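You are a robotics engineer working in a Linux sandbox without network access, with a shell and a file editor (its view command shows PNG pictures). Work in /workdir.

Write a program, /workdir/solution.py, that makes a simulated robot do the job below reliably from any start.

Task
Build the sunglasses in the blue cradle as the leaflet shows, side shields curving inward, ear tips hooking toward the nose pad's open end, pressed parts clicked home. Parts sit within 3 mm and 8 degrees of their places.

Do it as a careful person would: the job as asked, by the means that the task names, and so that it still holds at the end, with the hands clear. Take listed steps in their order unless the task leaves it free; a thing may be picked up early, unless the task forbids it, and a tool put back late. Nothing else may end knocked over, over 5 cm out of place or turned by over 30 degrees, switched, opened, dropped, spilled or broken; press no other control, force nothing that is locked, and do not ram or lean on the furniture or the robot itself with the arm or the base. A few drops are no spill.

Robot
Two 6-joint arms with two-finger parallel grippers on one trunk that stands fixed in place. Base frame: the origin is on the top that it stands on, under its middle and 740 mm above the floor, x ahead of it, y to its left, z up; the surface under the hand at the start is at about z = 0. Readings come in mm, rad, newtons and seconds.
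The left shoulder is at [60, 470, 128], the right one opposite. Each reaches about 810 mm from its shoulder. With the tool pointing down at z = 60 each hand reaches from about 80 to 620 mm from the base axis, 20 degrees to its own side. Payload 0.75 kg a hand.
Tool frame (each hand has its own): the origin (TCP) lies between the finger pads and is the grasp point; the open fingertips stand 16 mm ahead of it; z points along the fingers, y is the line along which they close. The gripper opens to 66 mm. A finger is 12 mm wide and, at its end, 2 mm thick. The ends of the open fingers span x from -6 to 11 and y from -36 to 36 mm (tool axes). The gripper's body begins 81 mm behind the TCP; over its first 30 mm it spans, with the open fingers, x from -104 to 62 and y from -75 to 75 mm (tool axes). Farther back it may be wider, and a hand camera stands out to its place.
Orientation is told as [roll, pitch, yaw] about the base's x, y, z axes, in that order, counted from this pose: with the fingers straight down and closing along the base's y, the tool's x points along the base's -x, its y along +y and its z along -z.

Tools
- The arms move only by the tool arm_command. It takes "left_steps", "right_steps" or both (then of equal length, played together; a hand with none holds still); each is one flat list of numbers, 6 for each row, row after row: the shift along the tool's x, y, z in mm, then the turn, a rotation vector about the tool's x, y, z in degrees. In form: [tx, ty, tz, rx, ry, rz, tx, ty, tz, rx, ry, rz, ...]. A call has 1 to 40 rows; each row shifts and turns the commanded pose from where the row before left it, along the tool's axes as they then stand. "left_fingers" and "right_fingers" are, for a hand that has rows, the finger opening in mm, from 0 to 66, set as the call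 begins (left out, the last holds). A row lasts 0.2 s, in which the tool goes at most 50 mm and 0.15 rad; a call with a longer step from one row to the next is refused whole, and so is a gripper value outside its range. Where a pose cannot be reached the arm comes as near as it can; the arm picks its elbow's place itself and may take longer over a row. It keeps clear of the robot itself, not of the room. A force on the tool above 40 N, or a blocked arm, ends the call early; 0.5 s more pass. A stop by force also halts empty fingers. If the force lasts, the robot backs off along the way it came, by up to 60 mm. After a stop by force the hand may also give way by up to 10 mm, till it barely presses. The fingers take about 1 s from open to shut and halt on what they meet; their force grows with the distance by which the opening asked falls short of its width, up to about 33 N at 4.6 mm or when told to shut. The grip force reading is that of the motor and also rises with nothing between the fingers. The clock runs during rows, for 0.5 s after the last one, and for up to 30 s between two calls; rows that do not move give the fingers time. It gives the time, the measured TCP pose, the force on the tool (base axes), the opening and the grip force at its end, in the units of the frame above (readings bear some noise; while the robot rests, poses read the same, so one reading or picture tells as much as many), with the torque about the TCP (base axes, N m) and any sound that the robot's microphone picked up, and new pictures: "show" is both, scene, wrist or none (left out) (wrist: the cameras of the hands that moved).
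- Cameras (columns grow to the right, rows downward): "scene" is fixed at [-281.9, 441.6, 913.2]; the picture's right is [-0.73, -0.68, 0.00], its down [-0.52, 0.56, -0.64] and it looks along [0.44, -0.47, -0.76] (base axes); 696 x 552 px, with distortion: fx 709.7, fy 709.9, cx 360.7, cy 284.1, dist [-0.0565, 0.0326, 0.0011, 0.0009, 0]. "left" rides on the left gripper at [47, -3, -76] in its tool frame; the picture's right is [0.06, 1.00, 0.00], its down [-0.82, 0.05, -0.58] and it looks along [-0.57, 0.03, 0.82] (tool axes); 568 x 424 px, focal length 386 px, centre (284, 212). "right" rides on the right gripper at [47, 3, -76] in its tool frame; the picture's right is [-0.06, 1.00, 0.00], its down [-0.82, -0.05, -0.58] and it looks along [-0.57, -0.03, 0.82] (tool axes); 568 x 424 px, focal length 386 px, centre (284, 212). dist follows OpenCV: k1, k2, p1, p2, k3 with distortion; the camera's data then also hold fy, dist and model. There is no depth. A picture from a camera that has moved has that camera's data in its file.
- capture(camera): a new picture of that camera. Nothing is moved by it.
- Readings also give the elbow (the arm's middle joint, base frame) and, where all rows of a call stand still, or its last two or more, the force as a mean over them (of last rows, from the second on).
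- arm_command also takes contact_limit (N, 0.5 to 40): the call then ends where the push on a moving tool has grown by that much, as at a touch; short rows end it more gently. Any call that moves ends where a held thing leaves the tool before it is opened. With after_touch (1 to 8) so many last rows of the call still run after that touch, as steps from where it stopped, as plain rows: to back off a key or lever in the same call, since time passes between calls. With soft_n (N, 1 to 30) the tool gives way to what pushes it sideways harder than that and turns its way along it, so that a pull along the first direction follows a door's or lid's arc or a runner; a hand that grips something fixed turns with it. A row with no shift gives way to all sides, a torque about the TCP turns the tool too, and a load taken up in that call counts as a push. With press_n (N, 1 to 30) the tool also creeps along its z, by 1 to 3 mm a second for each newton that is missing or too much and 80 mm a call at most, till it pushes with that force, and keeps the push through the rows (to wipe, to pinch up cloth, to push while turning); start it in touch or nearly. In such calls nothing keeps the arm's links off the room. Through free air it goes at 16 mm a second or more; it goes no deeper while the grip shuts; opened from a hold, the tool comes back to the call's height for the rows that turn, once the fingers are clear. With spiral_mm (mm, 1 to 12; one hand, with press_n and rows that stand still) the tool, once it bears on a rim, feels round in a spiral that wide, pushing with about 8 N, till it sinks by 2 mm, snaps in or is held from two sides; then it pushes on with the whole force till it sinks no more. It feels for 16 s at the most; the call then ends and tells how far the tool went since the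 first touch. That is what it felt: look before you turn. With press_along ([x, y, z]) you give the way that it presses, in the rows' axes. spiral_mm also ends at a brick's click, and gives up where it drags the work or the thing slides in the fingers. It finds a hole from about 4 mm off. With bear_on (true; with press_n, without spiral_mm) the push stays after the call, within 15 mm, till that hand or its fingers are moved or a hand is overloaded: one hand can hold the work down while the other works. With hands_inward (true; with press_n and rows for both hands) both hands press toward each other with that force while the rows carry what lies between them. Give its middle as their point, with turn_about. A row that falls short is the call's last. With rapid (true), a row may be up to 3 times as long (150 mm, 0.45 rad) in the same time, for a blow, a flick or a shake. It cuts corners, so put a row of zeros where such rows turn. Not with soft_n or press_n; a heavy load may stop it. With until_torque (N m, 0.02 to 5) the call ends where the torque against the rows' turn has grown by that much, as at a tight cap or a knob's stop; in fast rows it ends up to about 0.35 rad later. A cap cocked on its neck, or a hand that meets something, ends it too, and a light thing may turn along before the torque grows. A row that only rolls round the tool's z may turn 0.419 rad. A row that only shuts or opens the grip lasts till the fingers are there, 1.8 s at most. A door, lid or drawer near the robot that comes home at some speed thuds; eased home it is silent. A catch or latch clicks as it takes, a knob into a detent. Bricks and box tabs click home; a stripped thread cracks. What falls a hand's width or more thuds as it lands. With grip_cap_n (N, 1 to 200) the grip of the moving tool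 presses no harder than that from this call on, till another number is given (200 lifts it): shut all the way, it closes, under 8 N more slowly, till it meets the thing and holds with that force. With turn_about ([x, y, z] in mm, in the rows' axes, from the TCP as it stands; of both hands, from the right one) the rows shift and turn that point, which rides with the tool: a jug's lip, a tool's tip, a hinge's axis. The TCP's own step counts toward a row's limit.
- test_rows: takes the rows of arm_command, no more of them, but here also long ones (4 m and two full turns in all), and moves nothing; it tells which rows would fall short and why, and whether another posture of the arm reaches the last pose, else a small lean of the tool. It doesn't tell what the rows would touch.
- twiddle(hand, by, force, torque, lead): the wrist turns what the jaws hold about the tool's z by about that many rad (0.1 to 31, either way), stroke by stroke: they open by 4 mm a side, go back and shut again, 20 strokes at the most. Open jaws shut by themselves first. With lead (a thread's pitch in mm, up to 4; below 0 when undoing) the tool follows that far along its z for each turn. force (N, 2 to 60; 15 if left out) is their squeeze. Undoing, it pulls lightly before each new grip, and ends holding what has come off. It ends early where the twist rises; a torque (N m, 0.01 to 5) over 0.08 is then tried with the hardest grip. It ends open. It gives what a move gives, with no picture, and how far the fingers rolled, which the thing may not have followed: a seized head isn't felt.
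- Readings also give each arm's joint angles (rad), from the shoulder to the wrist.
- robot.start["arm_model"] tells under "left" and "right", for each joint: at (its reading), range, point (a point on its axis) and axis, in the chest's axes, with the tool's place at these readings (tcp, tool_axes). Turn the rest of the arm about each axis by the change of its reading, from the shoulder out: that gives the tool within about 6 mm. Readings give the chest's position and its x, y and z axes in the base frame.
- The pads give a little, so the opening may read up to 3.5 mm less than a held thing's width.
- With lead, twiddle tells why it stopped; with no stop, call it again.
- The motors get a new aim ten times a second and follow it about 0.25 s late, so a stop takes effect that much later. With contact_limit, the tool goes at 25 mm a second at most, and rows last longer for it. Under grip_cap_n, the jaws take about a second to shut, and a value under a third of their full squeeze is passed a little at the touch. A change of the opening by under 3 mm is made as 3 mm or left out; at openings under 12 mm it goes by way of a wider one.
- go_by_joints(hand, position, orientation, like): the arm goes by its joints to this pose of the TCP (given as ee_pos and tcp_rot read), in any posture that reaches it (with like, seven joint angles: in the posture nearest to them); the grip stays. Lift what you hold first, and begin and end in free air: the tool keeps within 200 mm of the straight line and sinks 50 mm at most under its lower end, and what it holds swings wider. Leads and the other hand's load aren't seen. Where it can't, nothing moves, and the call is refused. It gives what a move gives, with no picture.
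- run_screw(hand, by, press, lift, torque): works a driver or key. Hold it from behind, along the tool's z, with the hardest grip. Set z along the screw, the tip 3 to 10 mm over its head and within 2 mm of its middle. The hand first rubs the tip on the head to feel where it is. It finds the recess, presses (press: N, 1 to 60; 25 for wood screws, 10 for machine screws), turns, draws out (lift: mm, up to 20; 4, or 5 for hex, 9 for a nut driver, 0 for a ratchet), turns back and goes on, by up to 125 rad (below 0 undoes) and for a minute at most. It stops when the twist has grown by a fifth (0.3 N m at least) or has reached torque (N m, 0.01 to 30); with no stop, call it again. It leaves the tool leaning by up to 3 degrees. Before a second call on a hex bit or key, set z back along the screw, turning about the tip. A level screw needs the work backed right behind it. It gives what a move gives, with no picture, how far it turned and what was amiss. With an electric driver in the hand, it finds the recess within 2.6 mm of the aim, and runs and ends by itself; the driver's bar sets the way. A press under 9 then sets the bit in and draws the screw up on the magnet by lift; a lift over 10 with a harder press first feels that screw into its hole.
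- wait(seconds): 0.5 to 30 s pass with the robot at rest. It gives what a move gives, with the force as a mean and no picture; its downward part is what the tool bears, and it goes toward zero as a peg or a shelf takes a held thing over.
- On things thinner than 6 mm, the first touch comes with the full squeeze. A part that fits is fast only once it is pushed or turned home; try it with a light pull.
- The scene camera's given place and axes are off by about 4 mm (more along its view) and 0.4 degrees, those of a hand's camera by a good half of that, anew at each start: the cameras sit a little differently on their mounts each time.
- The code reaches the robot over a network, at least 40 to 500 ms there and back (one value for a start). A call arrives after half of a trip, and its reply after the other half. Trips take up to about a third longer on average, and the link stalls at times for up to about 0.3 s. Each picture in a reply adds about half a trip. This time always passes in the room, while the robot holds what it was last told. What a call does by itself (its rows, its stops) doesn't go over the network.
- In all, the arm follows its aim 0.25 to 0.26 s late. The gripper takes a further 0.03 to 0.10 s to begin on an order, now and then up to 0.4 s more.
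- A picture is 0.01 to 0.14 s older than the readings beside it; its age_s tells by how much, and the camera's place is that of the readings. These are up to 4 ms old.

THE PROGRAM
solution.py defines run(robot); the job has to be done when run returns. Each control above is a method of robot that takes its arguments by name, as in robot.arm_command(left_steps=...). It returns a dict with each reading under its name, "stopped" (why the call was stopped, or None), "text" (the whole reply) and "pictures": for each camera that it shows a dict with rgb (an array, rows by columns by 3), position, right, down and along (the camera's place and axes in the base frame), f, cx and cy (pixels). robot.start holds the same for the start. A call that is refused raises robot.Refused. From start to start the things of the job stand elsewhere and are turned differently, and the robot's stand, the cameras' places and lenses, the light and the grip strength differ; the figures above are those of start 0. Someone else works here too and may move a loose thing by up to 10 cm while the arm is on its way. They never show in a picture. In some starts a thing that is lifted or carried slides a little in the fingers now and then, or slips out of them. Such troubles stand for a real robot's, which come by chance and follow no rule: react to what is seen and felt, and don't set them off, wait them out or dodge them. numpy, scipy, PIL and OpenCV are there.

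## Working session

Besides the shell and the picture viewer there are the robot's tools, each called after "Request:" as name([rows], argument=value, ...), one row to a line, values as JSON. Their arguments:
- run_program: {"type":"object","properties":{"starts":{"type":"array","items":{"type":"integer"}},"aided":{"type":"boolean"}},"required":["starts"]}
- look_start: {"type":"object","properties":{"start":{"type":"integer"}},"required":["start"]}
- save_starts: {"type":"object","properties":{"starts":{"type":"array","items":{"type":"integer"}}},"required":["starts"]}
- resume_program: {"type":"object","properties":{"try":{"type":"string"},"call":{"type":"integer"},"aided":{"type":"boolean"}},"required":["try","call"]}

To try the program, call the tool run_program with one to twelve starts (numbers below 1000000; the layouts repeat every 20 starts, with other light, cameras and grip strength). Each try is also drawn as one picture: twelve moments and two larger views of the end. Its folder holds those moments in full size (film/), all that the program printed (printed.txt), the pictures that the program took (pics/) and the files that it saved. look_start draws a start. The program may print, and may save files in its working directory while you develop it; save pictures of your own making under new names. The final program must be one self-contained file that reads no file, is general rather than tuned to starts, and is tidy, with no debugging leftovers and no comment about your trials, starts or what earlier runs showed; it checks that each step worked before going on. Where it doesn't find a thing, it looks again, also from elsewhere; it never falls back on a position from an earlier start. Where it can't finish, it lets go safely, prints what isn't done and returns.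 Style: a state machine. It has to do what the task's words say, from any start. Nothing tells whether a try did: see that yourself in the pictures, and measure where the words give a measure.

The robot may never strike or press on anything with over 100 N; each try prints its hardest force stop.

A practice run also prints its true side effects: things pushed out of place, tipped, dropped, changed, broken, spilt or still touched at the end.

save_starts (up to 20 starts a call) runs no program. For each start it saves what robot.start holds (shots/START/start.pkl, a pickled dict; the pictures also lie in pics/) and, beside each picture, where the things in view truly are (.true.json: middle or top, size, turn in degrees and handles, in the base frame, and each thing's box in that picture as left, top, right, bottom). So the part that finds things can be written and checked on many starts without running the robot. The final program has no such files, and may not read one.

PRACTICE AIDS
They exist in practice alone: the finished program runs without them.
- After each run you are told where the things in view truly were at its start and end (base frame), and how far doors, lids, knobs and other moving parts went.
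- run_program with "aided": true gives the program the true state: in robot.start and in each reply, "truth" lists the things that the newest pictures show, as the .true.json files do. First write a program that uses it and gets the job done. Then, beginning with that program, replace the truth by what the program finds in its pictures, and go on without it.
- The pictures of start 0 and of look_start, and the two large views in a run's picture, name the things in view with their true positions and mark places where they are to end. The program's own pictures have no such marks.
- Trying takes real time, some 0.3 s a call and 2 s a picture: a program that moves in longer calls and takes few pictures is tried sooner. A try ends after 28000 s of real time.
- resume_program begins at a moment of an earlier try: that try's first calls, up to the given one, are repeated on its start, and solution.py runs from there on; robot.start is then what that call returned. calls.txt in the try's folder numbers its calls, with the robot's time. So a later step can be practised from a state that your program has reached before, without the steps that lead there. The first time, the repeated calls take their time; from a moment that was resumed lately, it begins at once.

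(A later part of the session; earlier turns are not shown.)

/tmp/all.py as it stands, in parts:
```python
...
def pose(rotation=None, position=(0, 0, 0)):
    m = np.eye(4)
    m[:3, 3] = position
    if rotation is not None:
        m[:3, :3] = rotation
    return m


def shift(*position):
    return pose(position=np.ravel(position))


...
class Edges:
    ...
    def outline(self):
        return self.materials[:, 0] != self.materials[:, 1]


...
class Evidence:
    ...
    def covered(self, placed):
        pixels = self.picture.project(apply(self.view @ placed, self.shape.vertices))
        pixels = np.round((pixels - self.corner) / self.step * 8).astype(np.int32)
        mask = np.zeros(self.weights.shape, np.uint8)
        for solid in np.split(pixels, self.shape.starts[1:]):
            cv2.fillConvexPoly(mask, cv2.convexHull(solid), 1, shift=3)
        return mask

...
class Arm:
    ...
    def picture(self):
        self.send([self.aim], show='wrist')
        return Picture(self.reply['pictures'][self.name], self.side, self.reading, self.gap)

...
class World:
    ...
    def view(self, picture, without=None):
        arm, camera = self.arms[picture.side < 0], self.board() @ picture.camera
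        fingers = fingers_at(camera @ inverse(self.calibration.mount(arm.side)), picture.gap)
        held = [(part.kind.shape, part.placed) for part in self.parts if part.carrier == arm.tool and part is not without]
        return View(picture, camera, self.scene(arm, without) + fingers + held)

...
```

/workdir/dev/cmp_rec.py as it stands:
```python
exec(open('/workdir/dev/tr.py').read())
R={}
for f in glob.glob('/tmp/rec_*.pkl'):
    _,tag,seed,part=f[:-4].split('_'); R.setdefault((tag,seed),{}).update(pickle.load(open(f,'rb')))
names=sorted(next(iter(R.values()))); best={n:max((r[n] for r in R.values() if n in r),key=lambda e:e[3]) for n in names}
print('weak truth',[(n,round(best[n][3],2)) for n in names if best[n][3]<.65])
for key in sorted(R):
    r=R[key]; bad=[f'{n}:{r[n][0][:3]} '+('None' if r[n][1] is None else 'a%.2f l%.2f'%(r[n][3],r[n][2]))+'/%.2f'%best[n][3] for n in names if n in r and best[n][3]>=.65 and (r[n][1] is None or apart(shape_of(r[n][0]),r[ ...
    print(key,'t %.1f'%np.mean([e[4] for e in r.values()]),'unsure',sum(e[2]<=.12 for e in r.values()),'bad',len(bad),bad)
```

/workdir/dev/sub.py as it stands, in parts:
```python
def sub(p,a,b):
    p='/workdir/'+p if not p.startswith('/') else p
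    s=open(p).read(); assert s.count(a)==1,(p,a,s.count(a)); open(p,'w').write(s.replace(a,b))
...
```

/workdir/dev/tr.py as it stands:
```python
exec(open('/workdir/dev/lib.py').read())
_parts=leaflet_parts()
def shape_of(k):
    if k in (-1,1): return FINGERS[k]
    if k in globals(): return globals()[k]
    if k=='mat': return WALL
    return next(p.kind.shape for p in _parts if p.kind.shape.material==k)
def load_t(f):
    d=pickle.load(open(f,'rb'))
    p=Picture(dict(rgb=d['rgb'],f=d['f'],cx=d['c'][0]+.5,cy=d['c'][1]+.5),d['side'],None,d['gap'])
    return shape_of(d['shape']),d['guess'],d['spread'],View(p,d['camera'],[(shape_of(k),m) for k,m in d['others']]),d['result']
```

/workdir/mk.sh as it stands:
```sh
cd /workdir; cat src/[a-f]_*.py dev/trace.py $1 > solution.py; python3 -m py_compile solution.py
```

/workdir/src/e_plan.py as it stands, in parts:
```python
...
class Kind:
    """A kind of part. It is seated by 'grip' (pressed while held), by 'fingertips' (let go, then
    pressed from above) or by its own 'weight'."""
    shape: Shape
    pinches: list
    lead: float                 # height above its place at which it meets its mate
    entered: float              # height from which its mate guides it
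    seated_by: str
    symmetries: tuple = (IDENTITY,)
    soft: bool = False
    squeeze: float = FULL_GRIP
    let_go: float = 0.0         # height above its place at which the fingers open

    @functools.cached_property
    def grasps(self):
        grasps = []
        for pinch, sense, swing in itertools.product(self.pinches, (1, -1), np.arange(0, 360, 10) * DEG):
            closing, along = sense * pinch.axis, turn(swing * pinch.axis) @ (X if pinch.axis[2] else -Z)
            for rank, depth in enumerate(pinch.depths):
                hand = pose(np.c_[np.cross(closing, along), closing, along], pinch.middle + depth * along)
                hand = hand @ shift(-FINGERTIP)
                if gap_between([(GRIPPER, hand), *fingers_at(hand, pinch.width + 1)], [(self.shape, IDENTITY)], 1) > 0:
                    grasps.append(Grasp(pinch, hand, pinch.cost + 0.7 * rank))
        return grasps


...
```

```bash
cd /workdir; cat src/c_fit.py
```

```text
# ---------------------------------------------------------------- parts in pictures

# Mean and spread of log(red / green), log(green / blue) and log brightness, by material.
TONES = dict(
    mat=((0, 0, -0.1), (0.05, 0.05, 0.33)), cradle=((-0.21, -0.21, -0.6), (0.07, 0.06, 0.33)),
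    table=((0.27, 0.33, -0.45), (0.07, 0.08, 0.35)), black=((0, -0.03, -1.6), (0.08, 0.08, 0.4)),
    red=((0.85, 0.11, -0.7), (0.3, 0.1, 0.45)), blue=((-0.35, -0.5, -0.75), (0.17, 0.11, 0.45)),
    green=((-0.68, 0.53, -0.7), (0.18, 0.13, 0.45)), yellow=((0.19, 1.1, -0.7), (0.08, 0.28, 0.45)),
    orange=((0.56, 0.72, -0.6), (0.11, 0.18, 0.5)), brown=((0.22, 0.22, -1.15), (0.1, 0.13, 0.3)))

ALIKE = dict(black=('black', 'robot'), mat=('mat', 'white'), table=('table', 'wood', 'rim'))


def look_alike(materials, material):
    """Which of the materials may pass for the given one in a picture."""
    return np.isin(materials, [MATERIALS.index(name) for name in ALIKE.get(material, (material,))])


def grown(mask, pixels):
    return cv2.dilate(mask.astype(np.uint8), np.ones((2 * pixels + 1,) * 2)) > 0


@dataclass
class View:
    """A picture, its camera's pose, and the other things that may show in it."""
    picture: Picture
    camera: np.ndarray
    others: list

    def edges(self, shape, placed):
        scene = seen_from(self.camera, [(shape, placed), *self.others])
        return self.picture.edges(scene, 0), scene[0][1]

    def behind(self, pixels):
        """The depth, the point and the material of the other things at these pixels."""
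        rays = self.picture.rays(pixels)
        depth, _, material, _ = cast(seen_from(self.camera, self.others), rays)
        return depth, apply(self.camera, rays * depth[:, None]), material

    def misfits(self):
        """How badly each pixel fits each material. Light and wood vary, so the mat sets
        the white balance, and the table's tone is taken from the picture."""
        logs = np.log(cv2.GaussianBlur(self.picture.rgb.astype(np.float32), (0, 0), 0.8) + 6)
        brightness = logs.mean(2) - np.percentile(logs.mean(2), 72) - 0.25
        tone = np.dstack([-np.diff(logs, axis=2), np.maximum(brightness, -1.8)])
        v, u = np.mgrid[8:self.picture.height:16, 8:self.picture.width:16].reshape(2, -1)
        materials, tints = self.behind(np.c_[u, v])[2], {}
        for name in ('mat', 'table'):
            samples = tone[v, u][materials == MATERIALS.index(name)] - TONES[name][0]
            tints[name] = np.median(np.vstack([samples, np.zeros((8, 3))]), axis=0)
        misfits = {}
        for name, (mean, spread) in TONES.items():
            away = (tone - np.float32(mean + tints.get(name, tints['mat'] * (1, 1, 0)))) / np.float32(spread)
            misfits[name] = 4 * np.log1p((away ** 2).sum(2) / 5) + np.log(np.prod(spread))
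        return misfits

    def likeness(self, material, behind, window=np.s_[:, :]):
        """For each pixel, from -1 where it surely shows something else to 1 where it shows the material.
        Rivals other than the materials behind count as unlikely."""
        rivals = [self.misfits[name][window] + 5 * ~grown(look_alike(behind, name) | (behind < 0), 3)
                  for name in TONES.keys() - {material}]
        return np.tanh((np.min(rivals, axis=0) - self.misfits[material][window]) / 2).astype(np.float32)


class Evidence:
    """What the colours of a view say for and against a shape's silhouette, round about a pose."""

    def __init__(self, view, shape, placed, slack):
        picture, self.shape, self.view = view.picture, shape, inverse(view.camera)
        self.picture, points = picture, apply(self.view @ placed, shape.vertices)
        pixels, depth = picture.project(points), max(points[:, 2].mean(), 30)
        limit, margin = (picture.width, picture.height), slack * picture.focal / depth
        self.corner = np.clip(pixels.min(0) - margin, 0, np.subtract(limit, 4)).astype(int)
        far = np.clip(pixels.max(0) + margin, self.corner + 4, limit).astype(int)
        self.step = 1 + int(np.prod(far - self.corner) > 150 ** 2)
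        window = np.s_[self.corner[1]:far[1]:self.step, self.corner[0]:far[0]:self.step]
        v, u = np.mgrid[window]
        met, spots, materials = view.behind(np.c_[u.ravel(), v.ravel()])
        materials = materials.reshape(u.shape)
        nearer = (met < points[:, 2].max()) & (spots[:, 2] > bottom(shape, placed) + 3)
        self.weights = view.likeness(shape.material, materials, window)
        self.weights = (self.weights + cv2.dilate(self.weights, np.ones((3, 3)))) / 2
        self.weights[grown(nearer.reshape(u.shape), 1) & (self.weights < 0)] = 0
        self.weights[grown(look_alike(materials, shape.material), 1)] = 0
        outline = cv2.morphologyEx(self.covered(placed), cv2.MORPH_GRADIENT, np.ones((2, 2)))
        self.unit = 6 / max(outline.sum(), 60)

    def covered(self, placed):
        pixels = self.picture.project(apply(self.view @ placed, self.shape.vertices))
        pixels = np.round((pixels - self.corner) / self.step * 8).astype(np.int32)
        mask = np.zeros(self.weights.shape, np.uint8)
        for solid in np.split(pixels, self.shape.starts[1:]):
            cv2.fillConvexPoly(mask, cv2.convexHull(solid), 1, shift=3)
        return mask

    def score(self, placed):
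        return self.unit * float(np.vdot(self.weights, self.covered(placed)))

    def filled(self, placed):
        """The share of the silhouette that has the shape's colour, of what can be judged."""
        weights = self.weights[self.covered(placed) > 0]
        return np.maximum(weights, 0).sum() / max(np.abs(weights).sum(), 10)


def spread_about(spreads, axes=np.eye(4)):
    """The root of the covariance of a twist, from spreads along other axes (their pose in the part)."""
    carry = np.kron(np.eye(2), axes[:3, :3])
    carry[:3, 3:] = np.cross(axes[:3, 3], axes[:3, :3].T).T
    return carry * np.asarray(spreads)


def search(evidence, guess, spread, rounds=14, count=40):
    """The pose near a guess whose silhouettes the colours bear out best, by an evolving sample."""
    def merit(u):
        return sum(e.score(guess @ from_twist(spread @ u)) for e in evidence) - 0.5 * u @ u

    random = np.random.default_rng(0)
    mean, covariance, best = np.zeros(6), np.eye(6), (merit(np.zeros(6)), np.zeros(6))
    ranks = np.log(count // 4 + 0.5) - np.log(np.arange(count // 4) + 1)
    ranks /= ranks.sum()
    for _ in range(rounds):
        samples = mean + random.standard_normal((count, 6)) @ np.linalg.cholesky(covariance).T
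        merits = np.array([merit(u) for u in samples])
        order = np.argsort(-merits)[:len(ranks)]
        if merits[order[0]] > best[0]:
            best = merits[order[0]], samples[order[0]]
        steps = samples[order] - mean
        mean, covariance = mean + ranks @ steps, 0.45 * covariance + 0.55 * (steps.T * ranks) @ steps
    return best[0], guess @ from_twist(spread @ best[1])


def refine(shape, guess, spread, views, start=None, radii=(4, 3, 2, 2, 2)):
    """Fits a shape's edges to the views, held near a guess by its spread."""
    placed, information = guess if start is None else start, np.linalg.inv(spread @ spread.T)
    for radius in radii:
        matrix, vector = information.copy(), -information @ to_twist(inverse(guess) @ placed)
        for view in views:
            edges, seen = view.edges(shape, placed)
            if len(edges.points) > 3:
                more = view.picture.equations(edges, seen, radius)
                matrix, vector = matrix + more[0], vector + more[1]
        placed = placed @ from_twist(np.linalg.solve(matrix, vector))
    return placed


def agreement(shape, placed, views, within=1.0, inner=False):
    """The share of a shape's outline, or of its inner edges, that the views show in its place."""
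    agreed = []
    for view in views:
        edges, seen = view.edges(shape, placed)
        agreed += list(view.picture.agreement(edges.where(edges.outline != inner), seen, within))
    return sum(agreed) / max(len(agreed), 15)


def even_agreement(shape, placed, view):
    """The same for one view, with the few edges that run one way counting as much as the many that
    run the other: only the end of a long part shows how far it has slid."""
    edges, seen = view.edges(shape, placed)
    edges = edges.where(edges.outline)
    weights = edges.normals ** 2
    return np.mean(view.picture.agreement(edges, seen, 1.5) @ weights / np.maximum(weights.sum(0), 4))


def blemishes(shape, placed, view):
    """How much edge a view shows inside a shape's plain faces, as a share of the edges that it should show."""
    picture, scene = view.picture, seen_from(view.camera, [(shape, placed), *view.others])
    pixels = picture.project(apply(scene[0][1], shape.vertices))
    limit = np.array([picture.width, picture.height])
    corner = np.clip(pixels.min(0) - 3, 0, limit - 4).astype(int)
    far = np.clip(pixels.max(0) + 4, corner + 4, limit).astype(int)
    window = np.s_[corner[1]:far[1], corner[0]:far[0]]
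    v, u = np.mgrid[window]
    _, body, _, normal = cast(scene, picture.rays(np.c_[u.ravel(), v.ravel()]))
    inside = (body == 0).reshape(u.shape)
    facing = np.float32(normal.reshape(*u.shape, 3) * inside[..., None])
    marked = cv2.morphologyEx(facing, cv2.MORPH_GRADIENT, np.ones((5, 5))).max(2) > 0.3
    steps = cv2.morphologyEx(picture.smooth[window], cv2.MORPH_GRADIENT, np.ones((3, 3))).max(2)
    return (inside & ~marked & (steps > 1.2)).sum() / max(marked.sum(), 100)


def best_of(scored, count):
    return sorted(scored, key=lambda entry: -entry[0])[:count]


def recognise(shape, middle, floors, views):
    """Fits a shape that lies somehow near a point, at one of some heights. Gives the pose that explains
    the views best, or None where it explains them badly, and its lead over the best other way to lie."""
    evidence = [Evidence(view, shape, shift(middle - shape.middle), shape.radius + 6) for view in views]
    spread = spread_about([4, 4, 3, 0.25, 0.25, 0.25], shift(shape.middle))
    starts = []
    for face, floor in itertools.product(shape.resting_faces, floors):
        poses = [lying(shape, face, yaw, middle, floor) for yaw in np.arange(0, 360, 30) * DEG]
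        starts += best_of([search(evidence, placed, spread * 0.6, 4, 16) for placed in poses], 2)
    starts = best_of([search(evidence, placed, spread, 10, 32) for _, placed in best_of(starts, 12)], 4)
    flips = [turned_about(shape.middle, np.pi * axis) for axis in (0 * X, X, Y, Z)]
    starts += [search(evidence, starts[0][1] @ flip, spread * 0.5, 6, 24) for flip in flips]
    fits = [refine(shape, start, spread, views) for _, start in starts]
    merits = [sum(e.score(placed) for e in evidence) / len(views) / 10 + agreement(shape, placed, views)
              + 0.5 * agreement(shape, placed, views, inner=True)
              - 4 * max(np.mean([blemishes(shape, placed, view) for view in views]) - 0.05, 0) for placed in fits]
    best = fits[np.argmax(merits)]
    rivals = [merit for merit, placed in zip(merits, fits) if apart(shape, best, placed) > 3]
    outline, sunk = agreement(shape, best, views, 1.5), gap_between([(shape, best)], views[0].others, 1) < -4
    shown = outline > 0.75 if sunk else borne_out(outline, np.median([e.filled(best) for e in evidence]))
    return laid_down(shape, best, floors) if shown else None, max(merits) - max(rivals, default=0)


def laid_down(shape, placed, floors):
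    """A fitted pose, made to lie exactly on one of some heights if it nearly does."""
    for face, floor in itertools.product(shape.resting_faces, floors):
        lean = turn_vector(turn_between(placed[:3, :3] @ face, -Z))
        level = turned_about(apply(placed, shape.middle), lean) @ placed
        if size(lean) < 5 * DEG and abs(floor - bottom(shape, level)) < 2.2:
            return shift(0, 0, floor - bottom(shape, level)) @ level
    return placed


def apart(shape, here, there):
    """How far a shape at one pose stands out from itself at another."""
    return np.linalg.norm(apply(here, shape.points)[:, None] - apply(there, shape.points), axis=2).min(1).max()


def borne_out(outline, filled):
    """Whether these shares of a shape's outline and of its colour show that it is there."""
    return outline > 0.6 or (outline > 0.2 and filled > 0.75)


def track(shape, guess, spread, view):
    """Fits a shape to one view, near a guess; gives None where the view does not show it there."""
    evidence = Evidence(view, shape, guess, 14)
    if shape.is_round:
        spread = np.diag([1, 1, 1, 1, 1, 0.02]) @ spread
    fits = [refine(shape, guess, spread, [view], search([evidence], guess, spread)[1]),
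            refine(shape, guess, spread, [view], radii=(8, 6, 4, 3, 2, 2))]
    best = max(fits, key=lambda placed: even_agreement(shape, placed, view) + 2 * evidence.filled(placed))
    return best if borne_out(agreement(shape, best, [view], 1.5), evidence.filled(best)) else None


def without_depth(shape, placed, guess, spread, view):
    """A fitted pose, moved along the line of sight to where the guess makes it likeliest."""
    sight = np.r_[shape.middle - apply(inverse(placed), view.camera[:3, 3]), 0, 0, 0]
    away, along = np.linalg.solve(spread, np.c_[to_twist(inverse(guess) @ placed), sight]).T
    return placed @ from_twist(-sight * (away @ along) / (along @ along))


def blobs(view, shape):
    """Patches of a shape's colour that the other things in a view do not explain, as (merit, middle)."""
    picture = view.picture
    v, u = np.mgrid[2:picture.height:4, 2:picture.width:4]
    depth, spots, materials = (cv2.resize(a.reshape(*u.shape, -1).astype(np.float32), (picture.width, picture.height),
                                          interpolation=cv2.INTER_NEAREST)
                               for a in view.behind(np.c_[u.ravel(), v.ravel()]))
    likeness = view.likeness(shape.material, materials)
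    hidden = grown((materials < 0) | (spots[..., 2] > 40) | look_alike(materials, shape.material)
                   | look_alike(materials, 'robot'), 6)
    mask = cv2.morphologyEx(((likeness > 0.2) & ~hidden).astype(np.uint8), cv2.MORPH_OPEN, np.ones((2, 2)))
    count, labels = cv2.connectedComponents(grown(mask, 2).astype(np.uint8))
    sides = np.sort(np.ptp(shape.vertices, axis=0))
    found = []
    for patch in ((labels == k) & (mask > 0) for k in range(1, count)):
        pixels = np.argwhere(patch)[:, ::-1]
        scale = np.median(depth[patch]) / picture.focal
        share = len(pixels) * scale ** 2 / (0.5 * sides[1] * sides[2])
        if 0.15 < share < 2.5 and np.ptp(pixels, axis=0).max() * scale < 2.6 * shape.radius:
            ray = view.camera[:3, :3] @ picture.rays([pixels.mean(0)])[0]
            height = np.median(spots[patch][:, 2]) + sides[0] / 2
            whole = picture.contains(pixels, 2).all() and not (grown(patch, 2) & hidden).any()
            found.append((likeness[patch].mean() * min(share, 1) * (1 if whole else 0.5),
                          view.camera[:3, 3] + ray * (height - view.camera[2, 3]) / ray[2]))
    return found


def sightings(shape, views):
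    """The points at which views show a shape's colour unexplained, the best attested first."""
    found = [(merit, point, view) for view in views for merit, point in blobs(view, shape)]
    points = []
    while found:
        first = best_of(found, 1)[0][1]
        group = [entry for entry in found if size(entry[1] - first) < shape.radius]
        found = [entry for entry in found if size(entry[1] - first) >= shape.radius]
        matrix, vector = 0.02 * np.eye(3), 0.02 * first
        for merit, point, view in group:
            ray = unit(point - view.camera[:3, 3])
            across = merit * (np.eye(3) - np.outer(ray, ray))
            matrix, vector = matrix + across, vector + across @ point
        points.append((sum(merit for merit, _, _ in group), np.linalg.solve(matrix, vector)))
    return [point for _, point in best_of(points, len(points))]


# ---------------------------------------------------------------- board, leaflet and table from above

CELL = 4.0


def ground(middle, cells, height):
    """The points of a level square grid."""
    grid = (np.arange(2 * cells + 1) - cells) * CELL
    return np.stack([*np.meshgrid(grid + middle[0], grid + middle[1]), np.full((len(grid),) * 2, height)], axis=-1)


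def from_above(picture, camera, plane, hiding):
    """A picture laid on a grid of points: its colours, and 1 where nothing hides the grid."""
    points = apply(inverse(camera), plane.reshape(-1, 3))
    pixels = np.where(points[:, 2:] > 50, picture.project(points), -9).reshape(len(plane), -1, 2).astype(np.float32)
    free = ~grown(picture.silhouette(seen_from(camera, hiding)), 8)
    return (cv2.remap(cv2.GaussianBlur(picture.rgb, (0, 0), 1.5), pixels, None, cv2.INTER_LINEAR),
            cv2.remap(free.astype(np.float32), pixels, None, cv2.INTER_NEAREST))


def best_match(seen, model, plane, yaws):
    """Slides and turns a square model over a map of the table; gives the best score and its pose."""
    half, matches = len(model) // 2, []
    for yaw in yaws:
        template = cv2.warpAffine(model, cv2.getRotationMatrix2D((half, half), -float(yaw), 1), model.shape[:2])
        _, score, _, (column, row) = cv2.minMaxLoc(cv2.matchTemplate(seen, template, cv2.TM_CCORR))
        matches.append((score, pose(turn(yaw * DEG * Z), (*plane[row + half, column + half, :2], 0))))
    return best_of(matches, 1)[0]


def guess_board(picture, camera):
    """The likeliest pose of the board in a picture taken from above."""
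    def features(rgb, weight):
        logs = np.log(rgb.astype(np.float32) + 10)
        both = np.dstack([logs[..., 1], 2 * (logs[..., 2] - logs[..., 0])]) * weight[..., None]
        mean = cv2.GaussianBlur(both, (0, 0), 6) / (cv2.GaussianBlur(weight, (0, 0), 6)[..., None] + 1e-3)
        return np.clip(both - mean * weight[..., None], -0.4, 0.4)

    plane, patch = ground(camera[:3, 3], 140, 14.0), ground((0, 0), 70, 14.0)
    seen = from_above(picture, camera, plane, fingers_at(camera @ inverse(MOUNTS[picture.side]), picture.gap))
    above = pose(TOOL_DOWN, (0, 0, 3000))
    material = cast(seen_from(above, [(shape, IDENTITY) for shape in (BOARD, FRAME, TABLE)]),
                    apply(inverse(above), patch.reshape(-1, 3)) / 2986)[2]
    model = PALETTE[np.where(material < 0, MATERIALS.index('table'), material)].reshape(patch.shape)
    return best_match(features(*seen), features(model, np.ones(patch.shape[:2], np.float32)), plane,
                      range(0, 360, 5))[1]


def map_wood(views):
    """A grid on the near part of the table, and for each point of it from -1 where the views show wood
    to 1 where they show something pale; 0 where they show nothing."""
    plane, pale, count = ground((300, 0), 190, 0.0), 0, 0
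    for view in views:
        hiding = [(shape, placed) for shape, placed in view.others if shape not in (TABLE, LEAFLET, WALL)]
        rgb, valid = from_above(view.picture, view.camera, plane, hiding)
        logs = np.log(rgb.astype(np.float32) + 10)
        valid *= (rgb.min(2) < 245) & (plane[..., 0] < 660)
        pale, count = pale + valid * np.tanh((0.28 - logs[..., 0] + logs[..., 2]) / 0.1), count + valid
    return plane, pale / np.maximum(count, 1)


def find_edge(plane, pale, side):
    """How far the wood of the table reaches to one side."""
    outward, wood = side * plane[::side, 0, 1], -pale[::side].sum(1)
    return outward[np.argmax(np.cumsum(wood * (outward > 500)))]


def find_leaflet(plane, pale):
    """The pose of the leaflet, from the line where its pale page meets the wood; None if it does not show."""
    x, y, _ = np.moveaxis(ground((0, 0), 62, 0.0), 2, 0)
    page = (x > 0) & (x < 20) & (np.abs(y) < 210)
    model = 2.0 * page - ((np.abs(x) < 20) & (np.abs(y) < 240))
    score, foot = best_match(np.float32(pale + (pale != 0)), np.float32(model), plane, range(-60, 61, 2))
    return foot @ shift(96, 0, 0) if score > 0.3 * page.sum() else None
```

```bash
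cd /workdir; PYTHONPATH=dev python3 - <<'EOF'
from sub import *
sub(C, '''    def likeness(self, material, behind, window=np.s_[:, :]):''',
'''    @functools.cached_property
    def sharpness(self):
        """For each pixel, from 0 in a plain area to 1 on a clear edge."""
        return cv2.GaussianBlur(np.clip(steps_in(self.picture.smooth) - 0.5, 0, 1), (0, 0), 1.0)

    def likeness(self, material, behind, window=np.s_[:, :]):''')
sub(C, '''@dataclass
class View:''', '''def steps_in(image, across=3):
    """How much an image changes within a few pixels, in the channel where it changes most."""
    return np.atleast_3d(cv2.morphologyEx(image, cv2.MORPH_GRADIENT, np.ones((across, across)))).max(2)


@dataclass
class View:''')
sub(C, '''    """What the colours of a view say for and against a shape's silhouette, round about a pose."""

    def __init__(self, view, shape, placed, slack):''', '''    """What the colours of a view, and with some weight its edges, say for and against a shape's silhouette,
    round about a pose."""

    def __init__(self, view, shape, placed, slack, edge_weight=0):''')
sub(C, '''        outline = cv2.morphologyEx(self.covered(placed), cv2.MORPH_GRADIENT, np.ones((2, 2)))
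        self.unit = 6 / max(outline.sum(), 60)
''', '''        self.edge_weights = edge_weight * view.sharpness[window]
        self.unit = 6 / max(steps_in(self.covered(placed), 2).sum(), 60)
''')
sub(C, '''        return self.unit * float(np.vdot(self.weights, self.covered(placed)))
''', '''        mask = self.covered(placed)
        return self.unit * float(np.vdot(self.weights, mask)) + cv2.mean(self.edge_weights, steps_in(mask, 2))[0]
''')
sub(C, '''    marked = cv2.morphologyEx(facing, cv2.MORPH_GRADIENT, np.ones((5, 5))).max(2) > 0.3
    steps = cv2.morphologyEx(picture.smooth[window], cv2.MORPH_GRADIENT, np.ones((3, 3))).max(2)
    return (inside & ~marked & (steps > 1.2)).sum() / max(marked.sum(), 100)
''', '''    marked = steps_in(facing, 5) > 0.3
    return (inside & ~marked & (steps_in(picture.smooth[window]) > 1.2)).sum() / max(marked.sum(), 100)
''')
sub(C, '''shift(middle - shape.middle), shape.radius + 6) for view in views]''', '''shift(middle - shape.middle), shape.radius + 6, 20) for view in views]''')
EOF
cat dev/rec.sh; cat src/f_job.py
```

```text
(timeout 570 python3 dev/t_rec2.py $1 0 $2 & timeout 570 python3 dev/t_rec2.py $1 1 $2; wait); python3 dev/cmp_rec.py


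# ---------------------------------------------------------------- the state machine

MOST_TROUBLES = 12          # for one part, before the job is given up
PAD_STIFFNESS = 40.0        # N for each mm by which the opening reads less than what is held
FIRM = 31.0                 # N: the press that clicks a part home
VIEWS = [((185, 90), 350, 35), ((185, 270), 350, 35), ((400, 100), 400, 0), ((170, 60), 260, 12), ((440, 400), 380, 0)]
SLIDES = [(0.4, 0.5, 0.8, 0.03, 0.02, 0.03), (3, 0.5, 4, 0.04, 0.2, 0.04), (7, 0.5, 9, 0.05, 0.45, 0.05)]
FEELERS = [(0, 0), (0.7, 0), (-0.7, 0), (0, 0.6), (0, -0.6), (1.4, 0), (-1.4, 0)]    # mm beside a mouth, in turn


def upright_spread(placed, point, spreads, across=Y):
    """The spread of a part's pose about a point: along two level axes, the second near across, and up."""
    forth = unit(np.cross(across, Z))
    return spread_about(spreads, inverse(placed) @ pose(np.c_[forth, np.cross(Z, forth), Z], point))


class Job:
    """Each state is a method that gives the next state. A Trouble in any of them leads to recover."""

    def __init__(self, robot):
        self.world = World(robot)
        self.part, self.arm, self.plan, self.gripped = self.world.parts[0], self.world.arms[0], None, None
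        self.surveys, self.overview, self.earlier_clicks = 0, [], 0

    def run(self):
        state = self.survey
        while state:
            try:
                state = state()
            except Trouble as trouble:
                print(f'{self.part.name}: {trouble}')
                self.part.troubles += 1
                state = self.recover if self.part.troubles < MOST_TROUBLES + 3 else None
        missing = [part.name for part in self.world.parts if not part.done]
        print('Not done: ' + ', '.join(missing) if missing else 'The sunglasses are built.')

    def clicks(self):
        return sum(arm.clicks for arm in self.world.arms)

    def clicked(self):
        """Whether the part in work has been heard to click."""
        return self.clicks() > self.earlier_clicks

    # -------- finding

    def survey(self):
        """Looks over the table with each hand in turn, from other places each time."""
        world, pictures = self.world, []
        self.surveys, self.overview, world.board_found = self.surveys + 1, [], False
        world.park(reversed(world.arms))
        for arm in reversed(world.arms):
            if not world.held(arm):
                arm.grip(66)
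            for (x, y), distance, pitch in VIEWS:
                strays = world.random.uniform(-1, 1, (6, 3)) * (40, 50, 0.5) * (self.surveys > 1)
                tools = (looking_at((x + dx, y * arm.side + dy, 0), distance, yaw, pitch * DEG) for dx, dy, yaw in strays)
                for tool in [tool for tool in tools if world.stands_free(arm, tool)][:1]:
                    world.travel(arm, tool)
                    pictures.append(self.find_board(arm))
            world.park([arm])
        if sum(picture.shows_board for picture in pictures) < 4:
            world.board_found = False
            raise Trouble('the board is not seen')
        world.see_room(pictures)
        self.overview = pictures
        return self.carry if self.holder() else self.find

    def find_board(self, arm):
        """One picture of the survey; the board is sought in all of it if it is not where it was."""
        world, picture = self.world, arm.picture()
        if not arm.seated and not world.held(arm):
            arm.seated = world.calibration.see_fingers(picture)
        if self.surveys > 1 or world.board_found:
            world.take_in(picture)
        if not picture.shows_board and not world.board_found:
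            world.calibration.place_board(guess_board(picture, arm.tool() @ world.calibration.mount(arm.side)))
            world.take_in(picture)
        world.board_found |= picture.shows_board
        return picture

    def find(self):
        """Takes a close look at what the survey shows of the parts that are missing."""
        world = self.world
        for part in world.parts:
            if part.carrier is None:
                points = sightings(part.kind.shape, [world.view(picture) for picture in self.overview])
                any(self.identify(part, point) for point in points[:5])
        self.overview = []
        if self.part.carrier is None:
            raise Trouble('it is not found')
        return self.survey if self.surveys < 2 and not all(part.carrier for part in world.parts) else self.choose

    def circle(self, point, count):
        """Yields an arm again and again, each time with its camera on a point from another side."""
        world = self.world
        arm, tools = world.lookouts(point, 0.7 * self.part.troubles)
        world.park(other for other in world.arms if other is not arm)
        arm.grip(66)
        for tool in tools[:count]:
            world.travel(arm, tool)
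            yield arm

    def identify(self, part, point):
        """Finds how a part lies near a point, from as many sides as it takes to be sure."""
        world, shape, pictures, placed = self.world, part.kind.shape, [], None
        part.carrier = None
        for arm in self.circle(point, 5):
            pictures.append(world.look(arm))
            if len(pictures) > 1:
                views = [world.view(picture) for picture in pictures]
                near = [seen for seen in sightings(shape, views) if size(seen - point) < 35]
                middle = near[0] if near else point
                placed, lead = recognise(shape, middle, world.floors(middle), views)
                if lead > 0.12 if placed is not None else len(pictures) > 1 + bool(near):
                    break
        if placed is not None:
            part.ride(world.board, placed)
        return placed is not None

    def sight(self, picture, part, spreads):
        """Finds a part that stands still in a picture, near where it is thought to be."""
        shape, placed = part.kind.shape, part.placed
        spread = upright_spread(placed, apply(placed, shape.middle), spreads)
        view = self.world.view(picture, part)
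        found = track(shape, placed, spread, view)
        return found if found is None or shape.is_round else without_depth(shape, found, placed, spread, view)

    # -------- taking

    def choose(self):
        """Turns to the next part of the leaflet and plans how to move it."""
        world = self.world
        waiting = [part for part in world.parts if not part.done]
        if not waiting:
            return self.inspect
        part = self.part = waiting[0]
        if part.carrier is None:
            return self.survey
        for twin in waiting[1:] * (not part.troubles):
            if twin.kind is part.kind and twin.carrier and twin.placed[1, 3] > part.placed[1, 3]:
                (part.carrier, part.local), (twin.carrier, twin.local) = ((twin.carrier, twin.local),
                                                                          (part.carrier, part.local))
        world.park(world.arms)
        if world.way_home(part) is not None:
            return self.coax
        self.plan = world.plan(part, part.placed, world.picks(part, part.placed))
        if self.plan:
            self.arm = self.plan.arm
            return self.pick
        if part.troubles % 2:
            return self.free
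        part.carrier = None
        raise Trouble('there is no way to grip it')

    def pick(self):
        """Comes down on the part with open fingers, watching it, and grips it."""
        world, part, arm, grasp = self.world, self.part, self.arm, self.plan.grasp
        way, opening = way_in(part.placed @ grasp.hand), world.access(arm, part, part.placed, grasp)[1]

        def hand(height):
            return shift(-height * way) @ part.placed @ grasp.hand

        misses, part.misses = part.misses, (*part.misses, (arm, hand(0)[:3, :3]))
        arm.grip(opening)
        hover = world.headroom(arm, hand(0), opening, world.scene(arm), way=way)
        world.travel(arm, hand(hover + 10))
        arm.reach(hand(hover))
        for height in (hover, 16):
            arm.lower(hand(height), way=way, near=4)
            placed = self.sight(world.look(arm), part, [2, 2, 0.3, 0.03, 0.03, 0.05])
            if placed is not None:
                part.ride(world.board, placed)
            elif height < hover or in_view(arm, apply(part.placed, grasp.pinch.middle)):
                part.carrier = None
                raise Trouble('it is not where it was')
        if arm.lower(hand(0), way=way, stride=5) > 2:
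            raise Trouble('the fingers met something on the way down')
        arm.grip(0, part.kind.squeeze)
        if not self.grips():
            arm.grip(opening)
            raise Trouble('the fingers did not close on it')
        part.misses = misses
        return self.lift

    def grips(self):
        width = self.plan.grasp.pinch.width
        return (0.45 * width if self.part.kind.soft else width - 3.5) < self.arm.gap < width + 1.5

    def holder(self):
        return self.arm if self.part.carrier == self.arm.tool else None

    def lift(self):
        """Measures the part in the fingers while its height is known, and lifts it clear."""
        world, part, arm, pinch = self.world, self.part, self.arm, self.plan.grasp.pinch
        part.ride(arm.tool, part.placed)
        part.local = self.gripped = between_pads(part.local, pinch)
        self.watch(self.world.look(arm), [1.5, 0.5, 0.4, 0.03, 0.04, 0.03])
        self.gripped = part.local
        world.calibration.after_contact(0.5)
        self.withdraw(arm)
        if not self.grips() or not self.watch(world.look(arm)):
            raise Trouble('it is not seen in the fingers')
        return self.carry

    def watch(self, picture, spreads=SLIDES[0]):
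        """Finds the held part in a picture: as it was gripped, or else slid in the fingers."""
        part, arm = self.part, self.arm
        shape, view, tool = part.kind.shape, self.world.view(picture, part), arm.tool()
        guess, best, pinch = tool @ self.gripped, -1, self.plan.grasp.pinch
        share = (arm.gap + arm.squeeze / PAD_STIFFNESS) / pinch.width
        squashed = part.kind.soft and share < 0.95
        if squashed:
            shape = shape.squashed(pinch.middle, pinch.axis, share)
        for widths, enough in zip((spreads, *SLIDES[1:]), (0.8, 0.4, 0)):
            spread = upright_spread(guess, apply(tool, FINGERTIP), widths, tool[:3, 1])
            placed = track(shape, guess, spread, view)
            if placed is not None and (fit := even_agreement(shape, placed, view)) > best + 0.12:
                vague = squashed or part.kind.soft and widths is not spreads
                part.ride(arm.tool, without_depth(shape, placed, guess, spread, view) if vague else placed)
                best, self.gripped = fit, self.gripped if widths is spreads else part.local
            if best > enough:
                break
        return best >= 0

    def withdraw(self, arm):
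        """Takes a hand straight up until it is clear of all things, also if it then opens, or as far as it can."""
        world, tool, height = self.world, arm.tool(), 0
        scene, held = world.scene(arm), world.held(arm)
        openings = [arm.gap] if held else [arm.gap, 66]
        while any(world.room(arm, shift(0, 0, height) @ tool, opening, scene, held) < CLEAR for opening in openings):
            height += 10
            if height > 160 or np.isinf(world.strain(arm, shift(0, 0, height + 10) @ tool)):
                break
        if height:
            arm.rise(height)

    # -------- carrying and fitting

    def carry(self):
        """Takes the held part above where it is to go; plans anew after a trouble or a slide."""
        world, part, arm = self.world, self.part, self.arm
        slid = to_twist(part.local @ self.plan.grasp.hand)
        if part.troubles or size(slid[3:]) > 8 * DEG or size(apply(from_twist(slid), FINGERTIP) - FINGERTIP) > 4:
            grasp = Grasp(self.plan.grasp.pinch, inverse(part.local))
            self.plan = world.plan(part, None, [(arm, grasp, 0)]) or self.plan
        self.hover()
        return self.set_down if self.plan.symmetry is None else self.insert

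    def hover(self):
        world, arm = self.world, self.arm
        least = 30 if self.plan.symmetry is None else 30 + self.part.kind.lead
        height = world.headroom(arm, self.holding(0), arm.gap, world.scene(arm), world.held(arm)) or least
        world.travel(arm, self.holding(height + 10))
        arm.reach(self.holding(height), self.part.local[:3, 3])

    def holding(self, height, aside=(0, 0)):
        """The tool pose that has the held part so far above where it is to go."""
        part, plan = self.part, self.plan
        if plan.symmetry is None:
            return shift(*aside, height) @ plan.target @ inverse(part.local)
        place = self.world.frame() @ part.place
        if part.mate:
            top = apply(part.mate.placed, (0, 0, place[2, 3] + min(height, part.kind.lead) - part.mate.placed[2, 3]))
            place[:2, 3] = top[:2]
        return place @ shift(*aside, height) @ plan.symmetry @ inverse(part.local)

    def sight_mouth(self):
        """One picture that shows the held part together with what it goes on."""
        world, mate, fitting = self.world, self.part.mate, self.plan.symmetry is not None
        picture = world.look(self.arm)
        if not self.grips() or not self.watch(picture):
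            raise Trouble('it is not seen in the fingers')
        if fitting and not picture.shows_board:
            world.board_found = False
            raise Trouble('the frame is not seen')
        if fitting and mate:
            seated = world.frame() @ mate.place
            spread = upright_spread(seated, seated[:3, 3], [0.3, 0.3, 0.2, 0.006, 0.006, 0.01])
            placed = track(mate.kind.shape, seated, spread, world.view(picture, mate))
            mate.ride(world.frame, seated if placed is None else placed)

    def sink(self, height, aside=(0, 0), **options):
        """Lowers the held part to a height above its place; gives the distance that is left."""
        return self.arm.lower(self.holding(height, aside), self.part.local[:3, 3], **options)

    def insert(self):
        """Aims the part at its mouth, feels it in, and presses it home if that is done in the grip."""
        part, kind, arm = self.part, self.part.kind, self.arm
        self.earlier_clicks = self.clicks()
        for aside in FEELERS:
            for above, near in ((16, 4), (5, 1.5)):
                self.sink(kind.lead + above, aside, near=near)
                self.sight_mouth()
            self.sink(max(kind.lead + 1.5, kind.let_go), aside, stride=2)
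            if self.sink(kind.entered, aside, stride=2.5) < 2.5:
                break
            arm.rise(kind.lead + 22 - (arm.error(self.holding(0)) @ -Z))
            self.world.calibration.after_contact(0.5)
        else:
            raise Trouble('it does not go in')
        if kind.seated_by == 'grip':
            self.push_home(aside)
        elif self.sink(kind.let_go, aside, stride=8, near=1) > 4:
            raise Trouble('it sticks on the way down')
        self.let_go(self.world.frame, self.world.frame() @ part.place)
        return self.check

    def push_home(self, aside):
        """Presses the held part till it clicks; it may slide in the fingers meanwhile."""
        for _ in range(3):
            self.sink(-4, aside, stride=2, press=FIRM, within=20)
            if self.clicked():
                return
            self.sight_mouth()
        raise Trouble('it does not click')

    def let_go(self, carrier, placed):
        """Opens the fingers as wide as there is room, and withdraws."""
        world, part, arm, pinch = self.world, self.part, self.arm, self.plan.grasp.pinch

        def room(opening):
            return min(world.room(arm, shift(0, 0, up) @ arm.tool(), opening, scene, enough=2) for up in (0, 10, 25))

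        part.ride(carrier, placed)
        scene = world.scene(arm, part)
        openings = [min(pinch.width + slack, 66) for slack in (pinch.slacks[0] + 8, *pinch.slacks)]
        arm.grip(next((opening for opening in openings if room(opening) > room(pinch.width) - 0.5), openings[-1]))
        world.calibration.after_contact()
        self.withdraw(arm)

    def set_down(self):
        """Puts the part on the mat, from where it can be gripped better."""
        part = self.part
        self.sink(14, near=4)
        self.sight_mouth()
        self.sink(bottom(part.kind.shape, self.plan.settled) - bottom(part.kind.shape, self.plan.target) - 0.5, stride=3)
        self.let_go(self.world.board, self.plan.settled)
        return self.review

    def review(self):
        """Looks how a part lies that has been put down."""
        part = self.part
        part.troubles += 1
        if part.troubles >= MOST_TROUBLES or not self.identify(part, apply(part.placed, part.kind.shape.middle)):
            raise Trouble('it does not lie where it was put down')
        return self.choose

    def check(self):
        """Looks whether the part is in its place, and goes on by what is still to do."""
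        world, part = self.world, self.part
        middle = apply(world.frame() @ part.place, part.kind.shape.middle)
        arms = itertools.chain([self.arm], self.circle(middle, 3))
        if not any(self.shows_in_place(world.look(arm), part) for arm in arms):
            self.identify(part, middle)
            raise Trouble('it is not in its place')
        if self.to_be_pressed(part):
            return self.press
        part.done, self.earlier_clicks = True, self.clicks()
        return self.choose

    def to_be_pressed(self, part):
        return part.kind.seated_by == 'fingertips' and not part.done and not self.clicked()

    def shows_in_place(self, picture, part):
        """Whether a picture shows a part seated, or lying ready to be pressed home."""
        placed = self.sight(picture, part, [1, 1, 1.5, 0.05, 0.05, 0.04])
        if placed is None:
            return False
        away = to_twist(inverse(self.world.frame() @ part.place) @ placed)
        height, lean = (6, 12) if self.to_be_pressed(part) else (2.5, 7)
        aside = 1.8 if part.kind.shape.is_round else 2.5
        return size(away[:2]) < aside and away[2] < height and size(away[3:]) < lean * DEG

    def poise(self, point, way=0 * X):
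        """Brings shut fingertips just above a point of the part, turned so that they can go on along a way.
        Gives the arm, and a function for its tool's pose at a height above the point."""
        world = self.world
        arm, turned = world.plan_touch(self.part, point, way)
        self.arm, own = arm, apply(inverse(world.frame()), point)

        def hand(height):
            return shift(apply(world.frame(), own) + height * Z) @ turned

        world.park(other for other in world.arms if other is not arm)
        arm.grip(0)
        hover = world.headroom(arm, hand(0), 0, world.scene(arm)) or 60
        world.travel(arm, hand(hover + 10))
        arm.reach(hand(hover))
        arm.lower(hand(12), near=4)
        world.look(arm)
        arm.lower(hand(4), stride=5, near=1.5)
        return arm, hand

    def press(self):
        """Clicks the part home with the shut fingertips."""
        world, part = self.world, self.part
        arm, hand = self.poise(apply(world.frame() @ part.place, part.kind.shape.vertices[:, 2].max() * Z))
        arm.lower(hand(-5), stride=2, press=FIRM, within=11)
        world.calibration.after_contact()
        self.withdraw(arm)
        if not self.clicked():
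            arm.grip(66)
            part.troubles += 1
            if part.troubles >= MOST_TROUBLES:
                raise Trouble('it does not click')
        return self.check

    def drag(self, point, way):
        """Lays the shut fingertips on a point of the part and draws it along a level way."""
        arm, hand = self.poise(point, way)
        arm.lower(hand(-5), stride=2)
        arm.go(shift(0, 0, -1.5) @ arm.aim)
        for _ in range(12):
            left = arm.error(shift(way) @ hand(0)) * (1, 1, 0)
            if left @ way <= 0.7 * size(way):
                break
            arm.go(shift(min(size(left), 4) * unit(left)) @ arm.aim)
        self.world.calibration.after_contact()
        self.withdraw(arm)
        arm.grip(66)

    def coax(self):
        """Levels a lens that lies askew on its rim, by a touch near its high edge, and draws it in."""
        world, part = self.world, self.part
        way = world.way_home(part)
        outward = unit(-way + 1e-3 * X)
        self.drag(top_of(part.kind.shape, part.placed) + 16.5 * outward + 2 * Z, way - outward)
        part.ride(world.frame, world.frame() @ part.place)
        return self.check

    def free(self):
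        """Draws a part that cannot be gripped into the open."""
        part, way = self.part, self.world.way_out(self.part)
        self.drag(top_of(part.kind.shape, part.placed), way)
        part.ride(self.world.board, shift(way) @ part.placed)
        return self.review

    # -------- trouble, and the end

    def recover(self):
        """Frees the hands, sees whether and how the part is still held, and picks up the job from there."""
        world, part, holder = self.world, self.part, self.holder()
        for arm in world.arms:
            with contextlib.suppress(Trouble):
                self.withdraw(arm)
        seen = holder and self.watch(world.look(holder)) and self.grips()
        if holder and holder.gap < 1:
            part.carrier = None
        if part.troubles >= MOST_TROUBLES:
            return self.finish
        if not world.board_found:
            return self.survey
        if self.holder():
            return self.carry if seen and part.troubles % 4 else self.put_aside
        return self.find if self.overview else self.choose

    def put_aside(self):
        """Puts the held part gently on a free spot of the mat, as it is."""
        world, part, arm = self.world, self.part, self.arm
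        shape, placed, grasp = part.kind.shape, part.placed, Grasp(self.plan.grasp.pinch, inverse(part.local))
        plans = []
        for room, spot in world.free_spots(part):
            target = shift(*(spot - apply(placed, shape.middle))[:2], spot[2] - bottom(shape, placed)) @ placed
            plans.append(Plan(arm, grasp, target, world.strain(arm, target @ grasp.hand) + 60 / room))
        plan = world.cheapest(part, None, plans)
        if not plan:
            raise Trouble('there is no room to put it down')
        self.plan = plan
        self.hover()
        self.sink(0, stride=6)
        self.let_go(world.board, plan.target)
        return self.review

    def inspect(self):
        """Looks at the whole work from several sides, till each part has been seen in its place."""
        world, unseen = self.world, self.world.parts
        for arm in self.circle(apply(world.frame(), 60 * Z), 6):
            picture = world.look(arm)
            unseen = [part for part in unseen if not self.shows_in_place(picture, part)]
            if not unseen:
                break
        for part in unseen:
            part.done = False
        return self.finish

    def finish(self):
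        """Puts down what is still held and takes the hands away."""
        if self.holder():
            self.put_aside()
        self.world.park(self.world.arms)


def in_view(arm, point):
    """Whether a point is well inside the picture of a hand's camera."""
    return angle(apply(inverse(arm.tool() @ MOUNTS[arm.side]), point), Z) < 24 * DEG


def top_of(shape, placed):
    """A point on top of a shape, near its centre of gravity."""
    above = pose(TOOL_DOWN, apply(placed, shape.weight) + 500 * Z)
    centre = min(apply(inverse(above) @ placed, shape.centres), key=lambda centre: size(centre[:2]))
    ray = centre / centre[2]
    return apply(above, ray * cast(seen_from(above, [(shape, placed)]), ray[None])[0])


def between_pads(local, pinch):
    """A part's pose in the tool once the fingers have squared and centred it."""
    axis, middle = local[:3, :3] @ pinch.axis, apply(local, pinch.middle)
    squared = turned_about(middle, turn_vector(turn_between(axis, np.sign(axis[1]) * Y))) @ local
    return shift(0, -middle[1], 0) @ squared


def run(robot):
    Job(robot).run()
```

```bash
cd /workdir; sh mk.sh; cat dev/t_rec2.py | head -50; sh dev/rec.sh e1 0 | tail -20
```

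```text
import os; os.environ['OMP_NUM_THREADS']=os.environ['OPENBLAS_NUM_THREADS']='1'
exec(open('/workdir/dev/tr.py').read())
cv2.setNumThreads(1)
def case(f):
    mat,floors,mid,txt,vs=pickle.load(open(f,'rb'))
    views=[View(Picture(dict(rgb=d['rgb'],f=d['f'],cx=d['c'][0]+.5,cy=d['c'][1]+.5),d['side'],None,66),d['camera'],[(shape_of(k),m) for k,m in d['others']]) for d in vs]
    return shape_of(mat),floors,mid,txt,views
if __name__=='__main__':
    tag,part,seed=sys.argv[1],int(sys.argv[2]),int(sys.argv[3])
    if os.path.exists(f'/tmp/var_{tag}.py'): exec(open(f'/tmp/var_{tag}.py').read())
    out={}
    for k,f in list(enumerate(sorted(glob.glob('data/rec/*.pkl'))))[part::2]:
        sh,floors,mid,txt,views=case(f); t0=time.process_time()
        P,lead=recognise(sh,mid+np.random.default_rng(k+1000*seed).normal(0,2.5,3),floors,views)
        out[f[9:-4]]=(sh.material,P,lead,0 if P is None else agreement(sh,P,views,1.5),time.process_time()-t0)
    pickle.dump(out,open(f'/tmp/rec_{tag}_{seed}_{part}.pkl','wb'))
weak truth [('037_start128_0', np.float64(0.6)), ('037_start137_0', np.float64(0.65)), ('042_start138_3', 0), ('042_start157_0', np.float64(0.65)), ('046_start15_4', np.float64(0.64)), ('046_start16_3', np.float64(0.34)), ('046_start3_9', np.float64(0.58)), ('047_start216_0', np.float64(0.64)), ('047_start217_0', np.float64(0.64))]
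('e1', '0') t 2.3 unsure 6 bad 1 ['046_start3_4:red a0.53 l0.31/0.70']
('v0', '0') t 1.9 unsure 6 bad 4 ['046_start3_11:red a0.57 l0.13/0.91', '046_start3_14:blu a0.93 l0.23/0.96', '046_start3_4:red a0.57 l0.33/0.70', '047_start217_4:bla a0.65 l0.56/0.99']
('v0', '1') t 1.9 unsure 6 bad 5 ['037_start123_2:bla a0.46 l0.42/0.97', '046_start3_11:red a0.71 l0.18/0.91', '046_start3_14:blu a0.93 l0.26/0.96', '046_start9_9:red a0.90 l0.52/0.95', '047_start217_4:bla a0.68 l0.55/0.99']
('v2', '1') t 2.4 unsure 3 bad 2 ['046_start3_14:blu a0.93 l0.29/0.96', '046_start3_4:red a0.52 l0.34/0.70']
```

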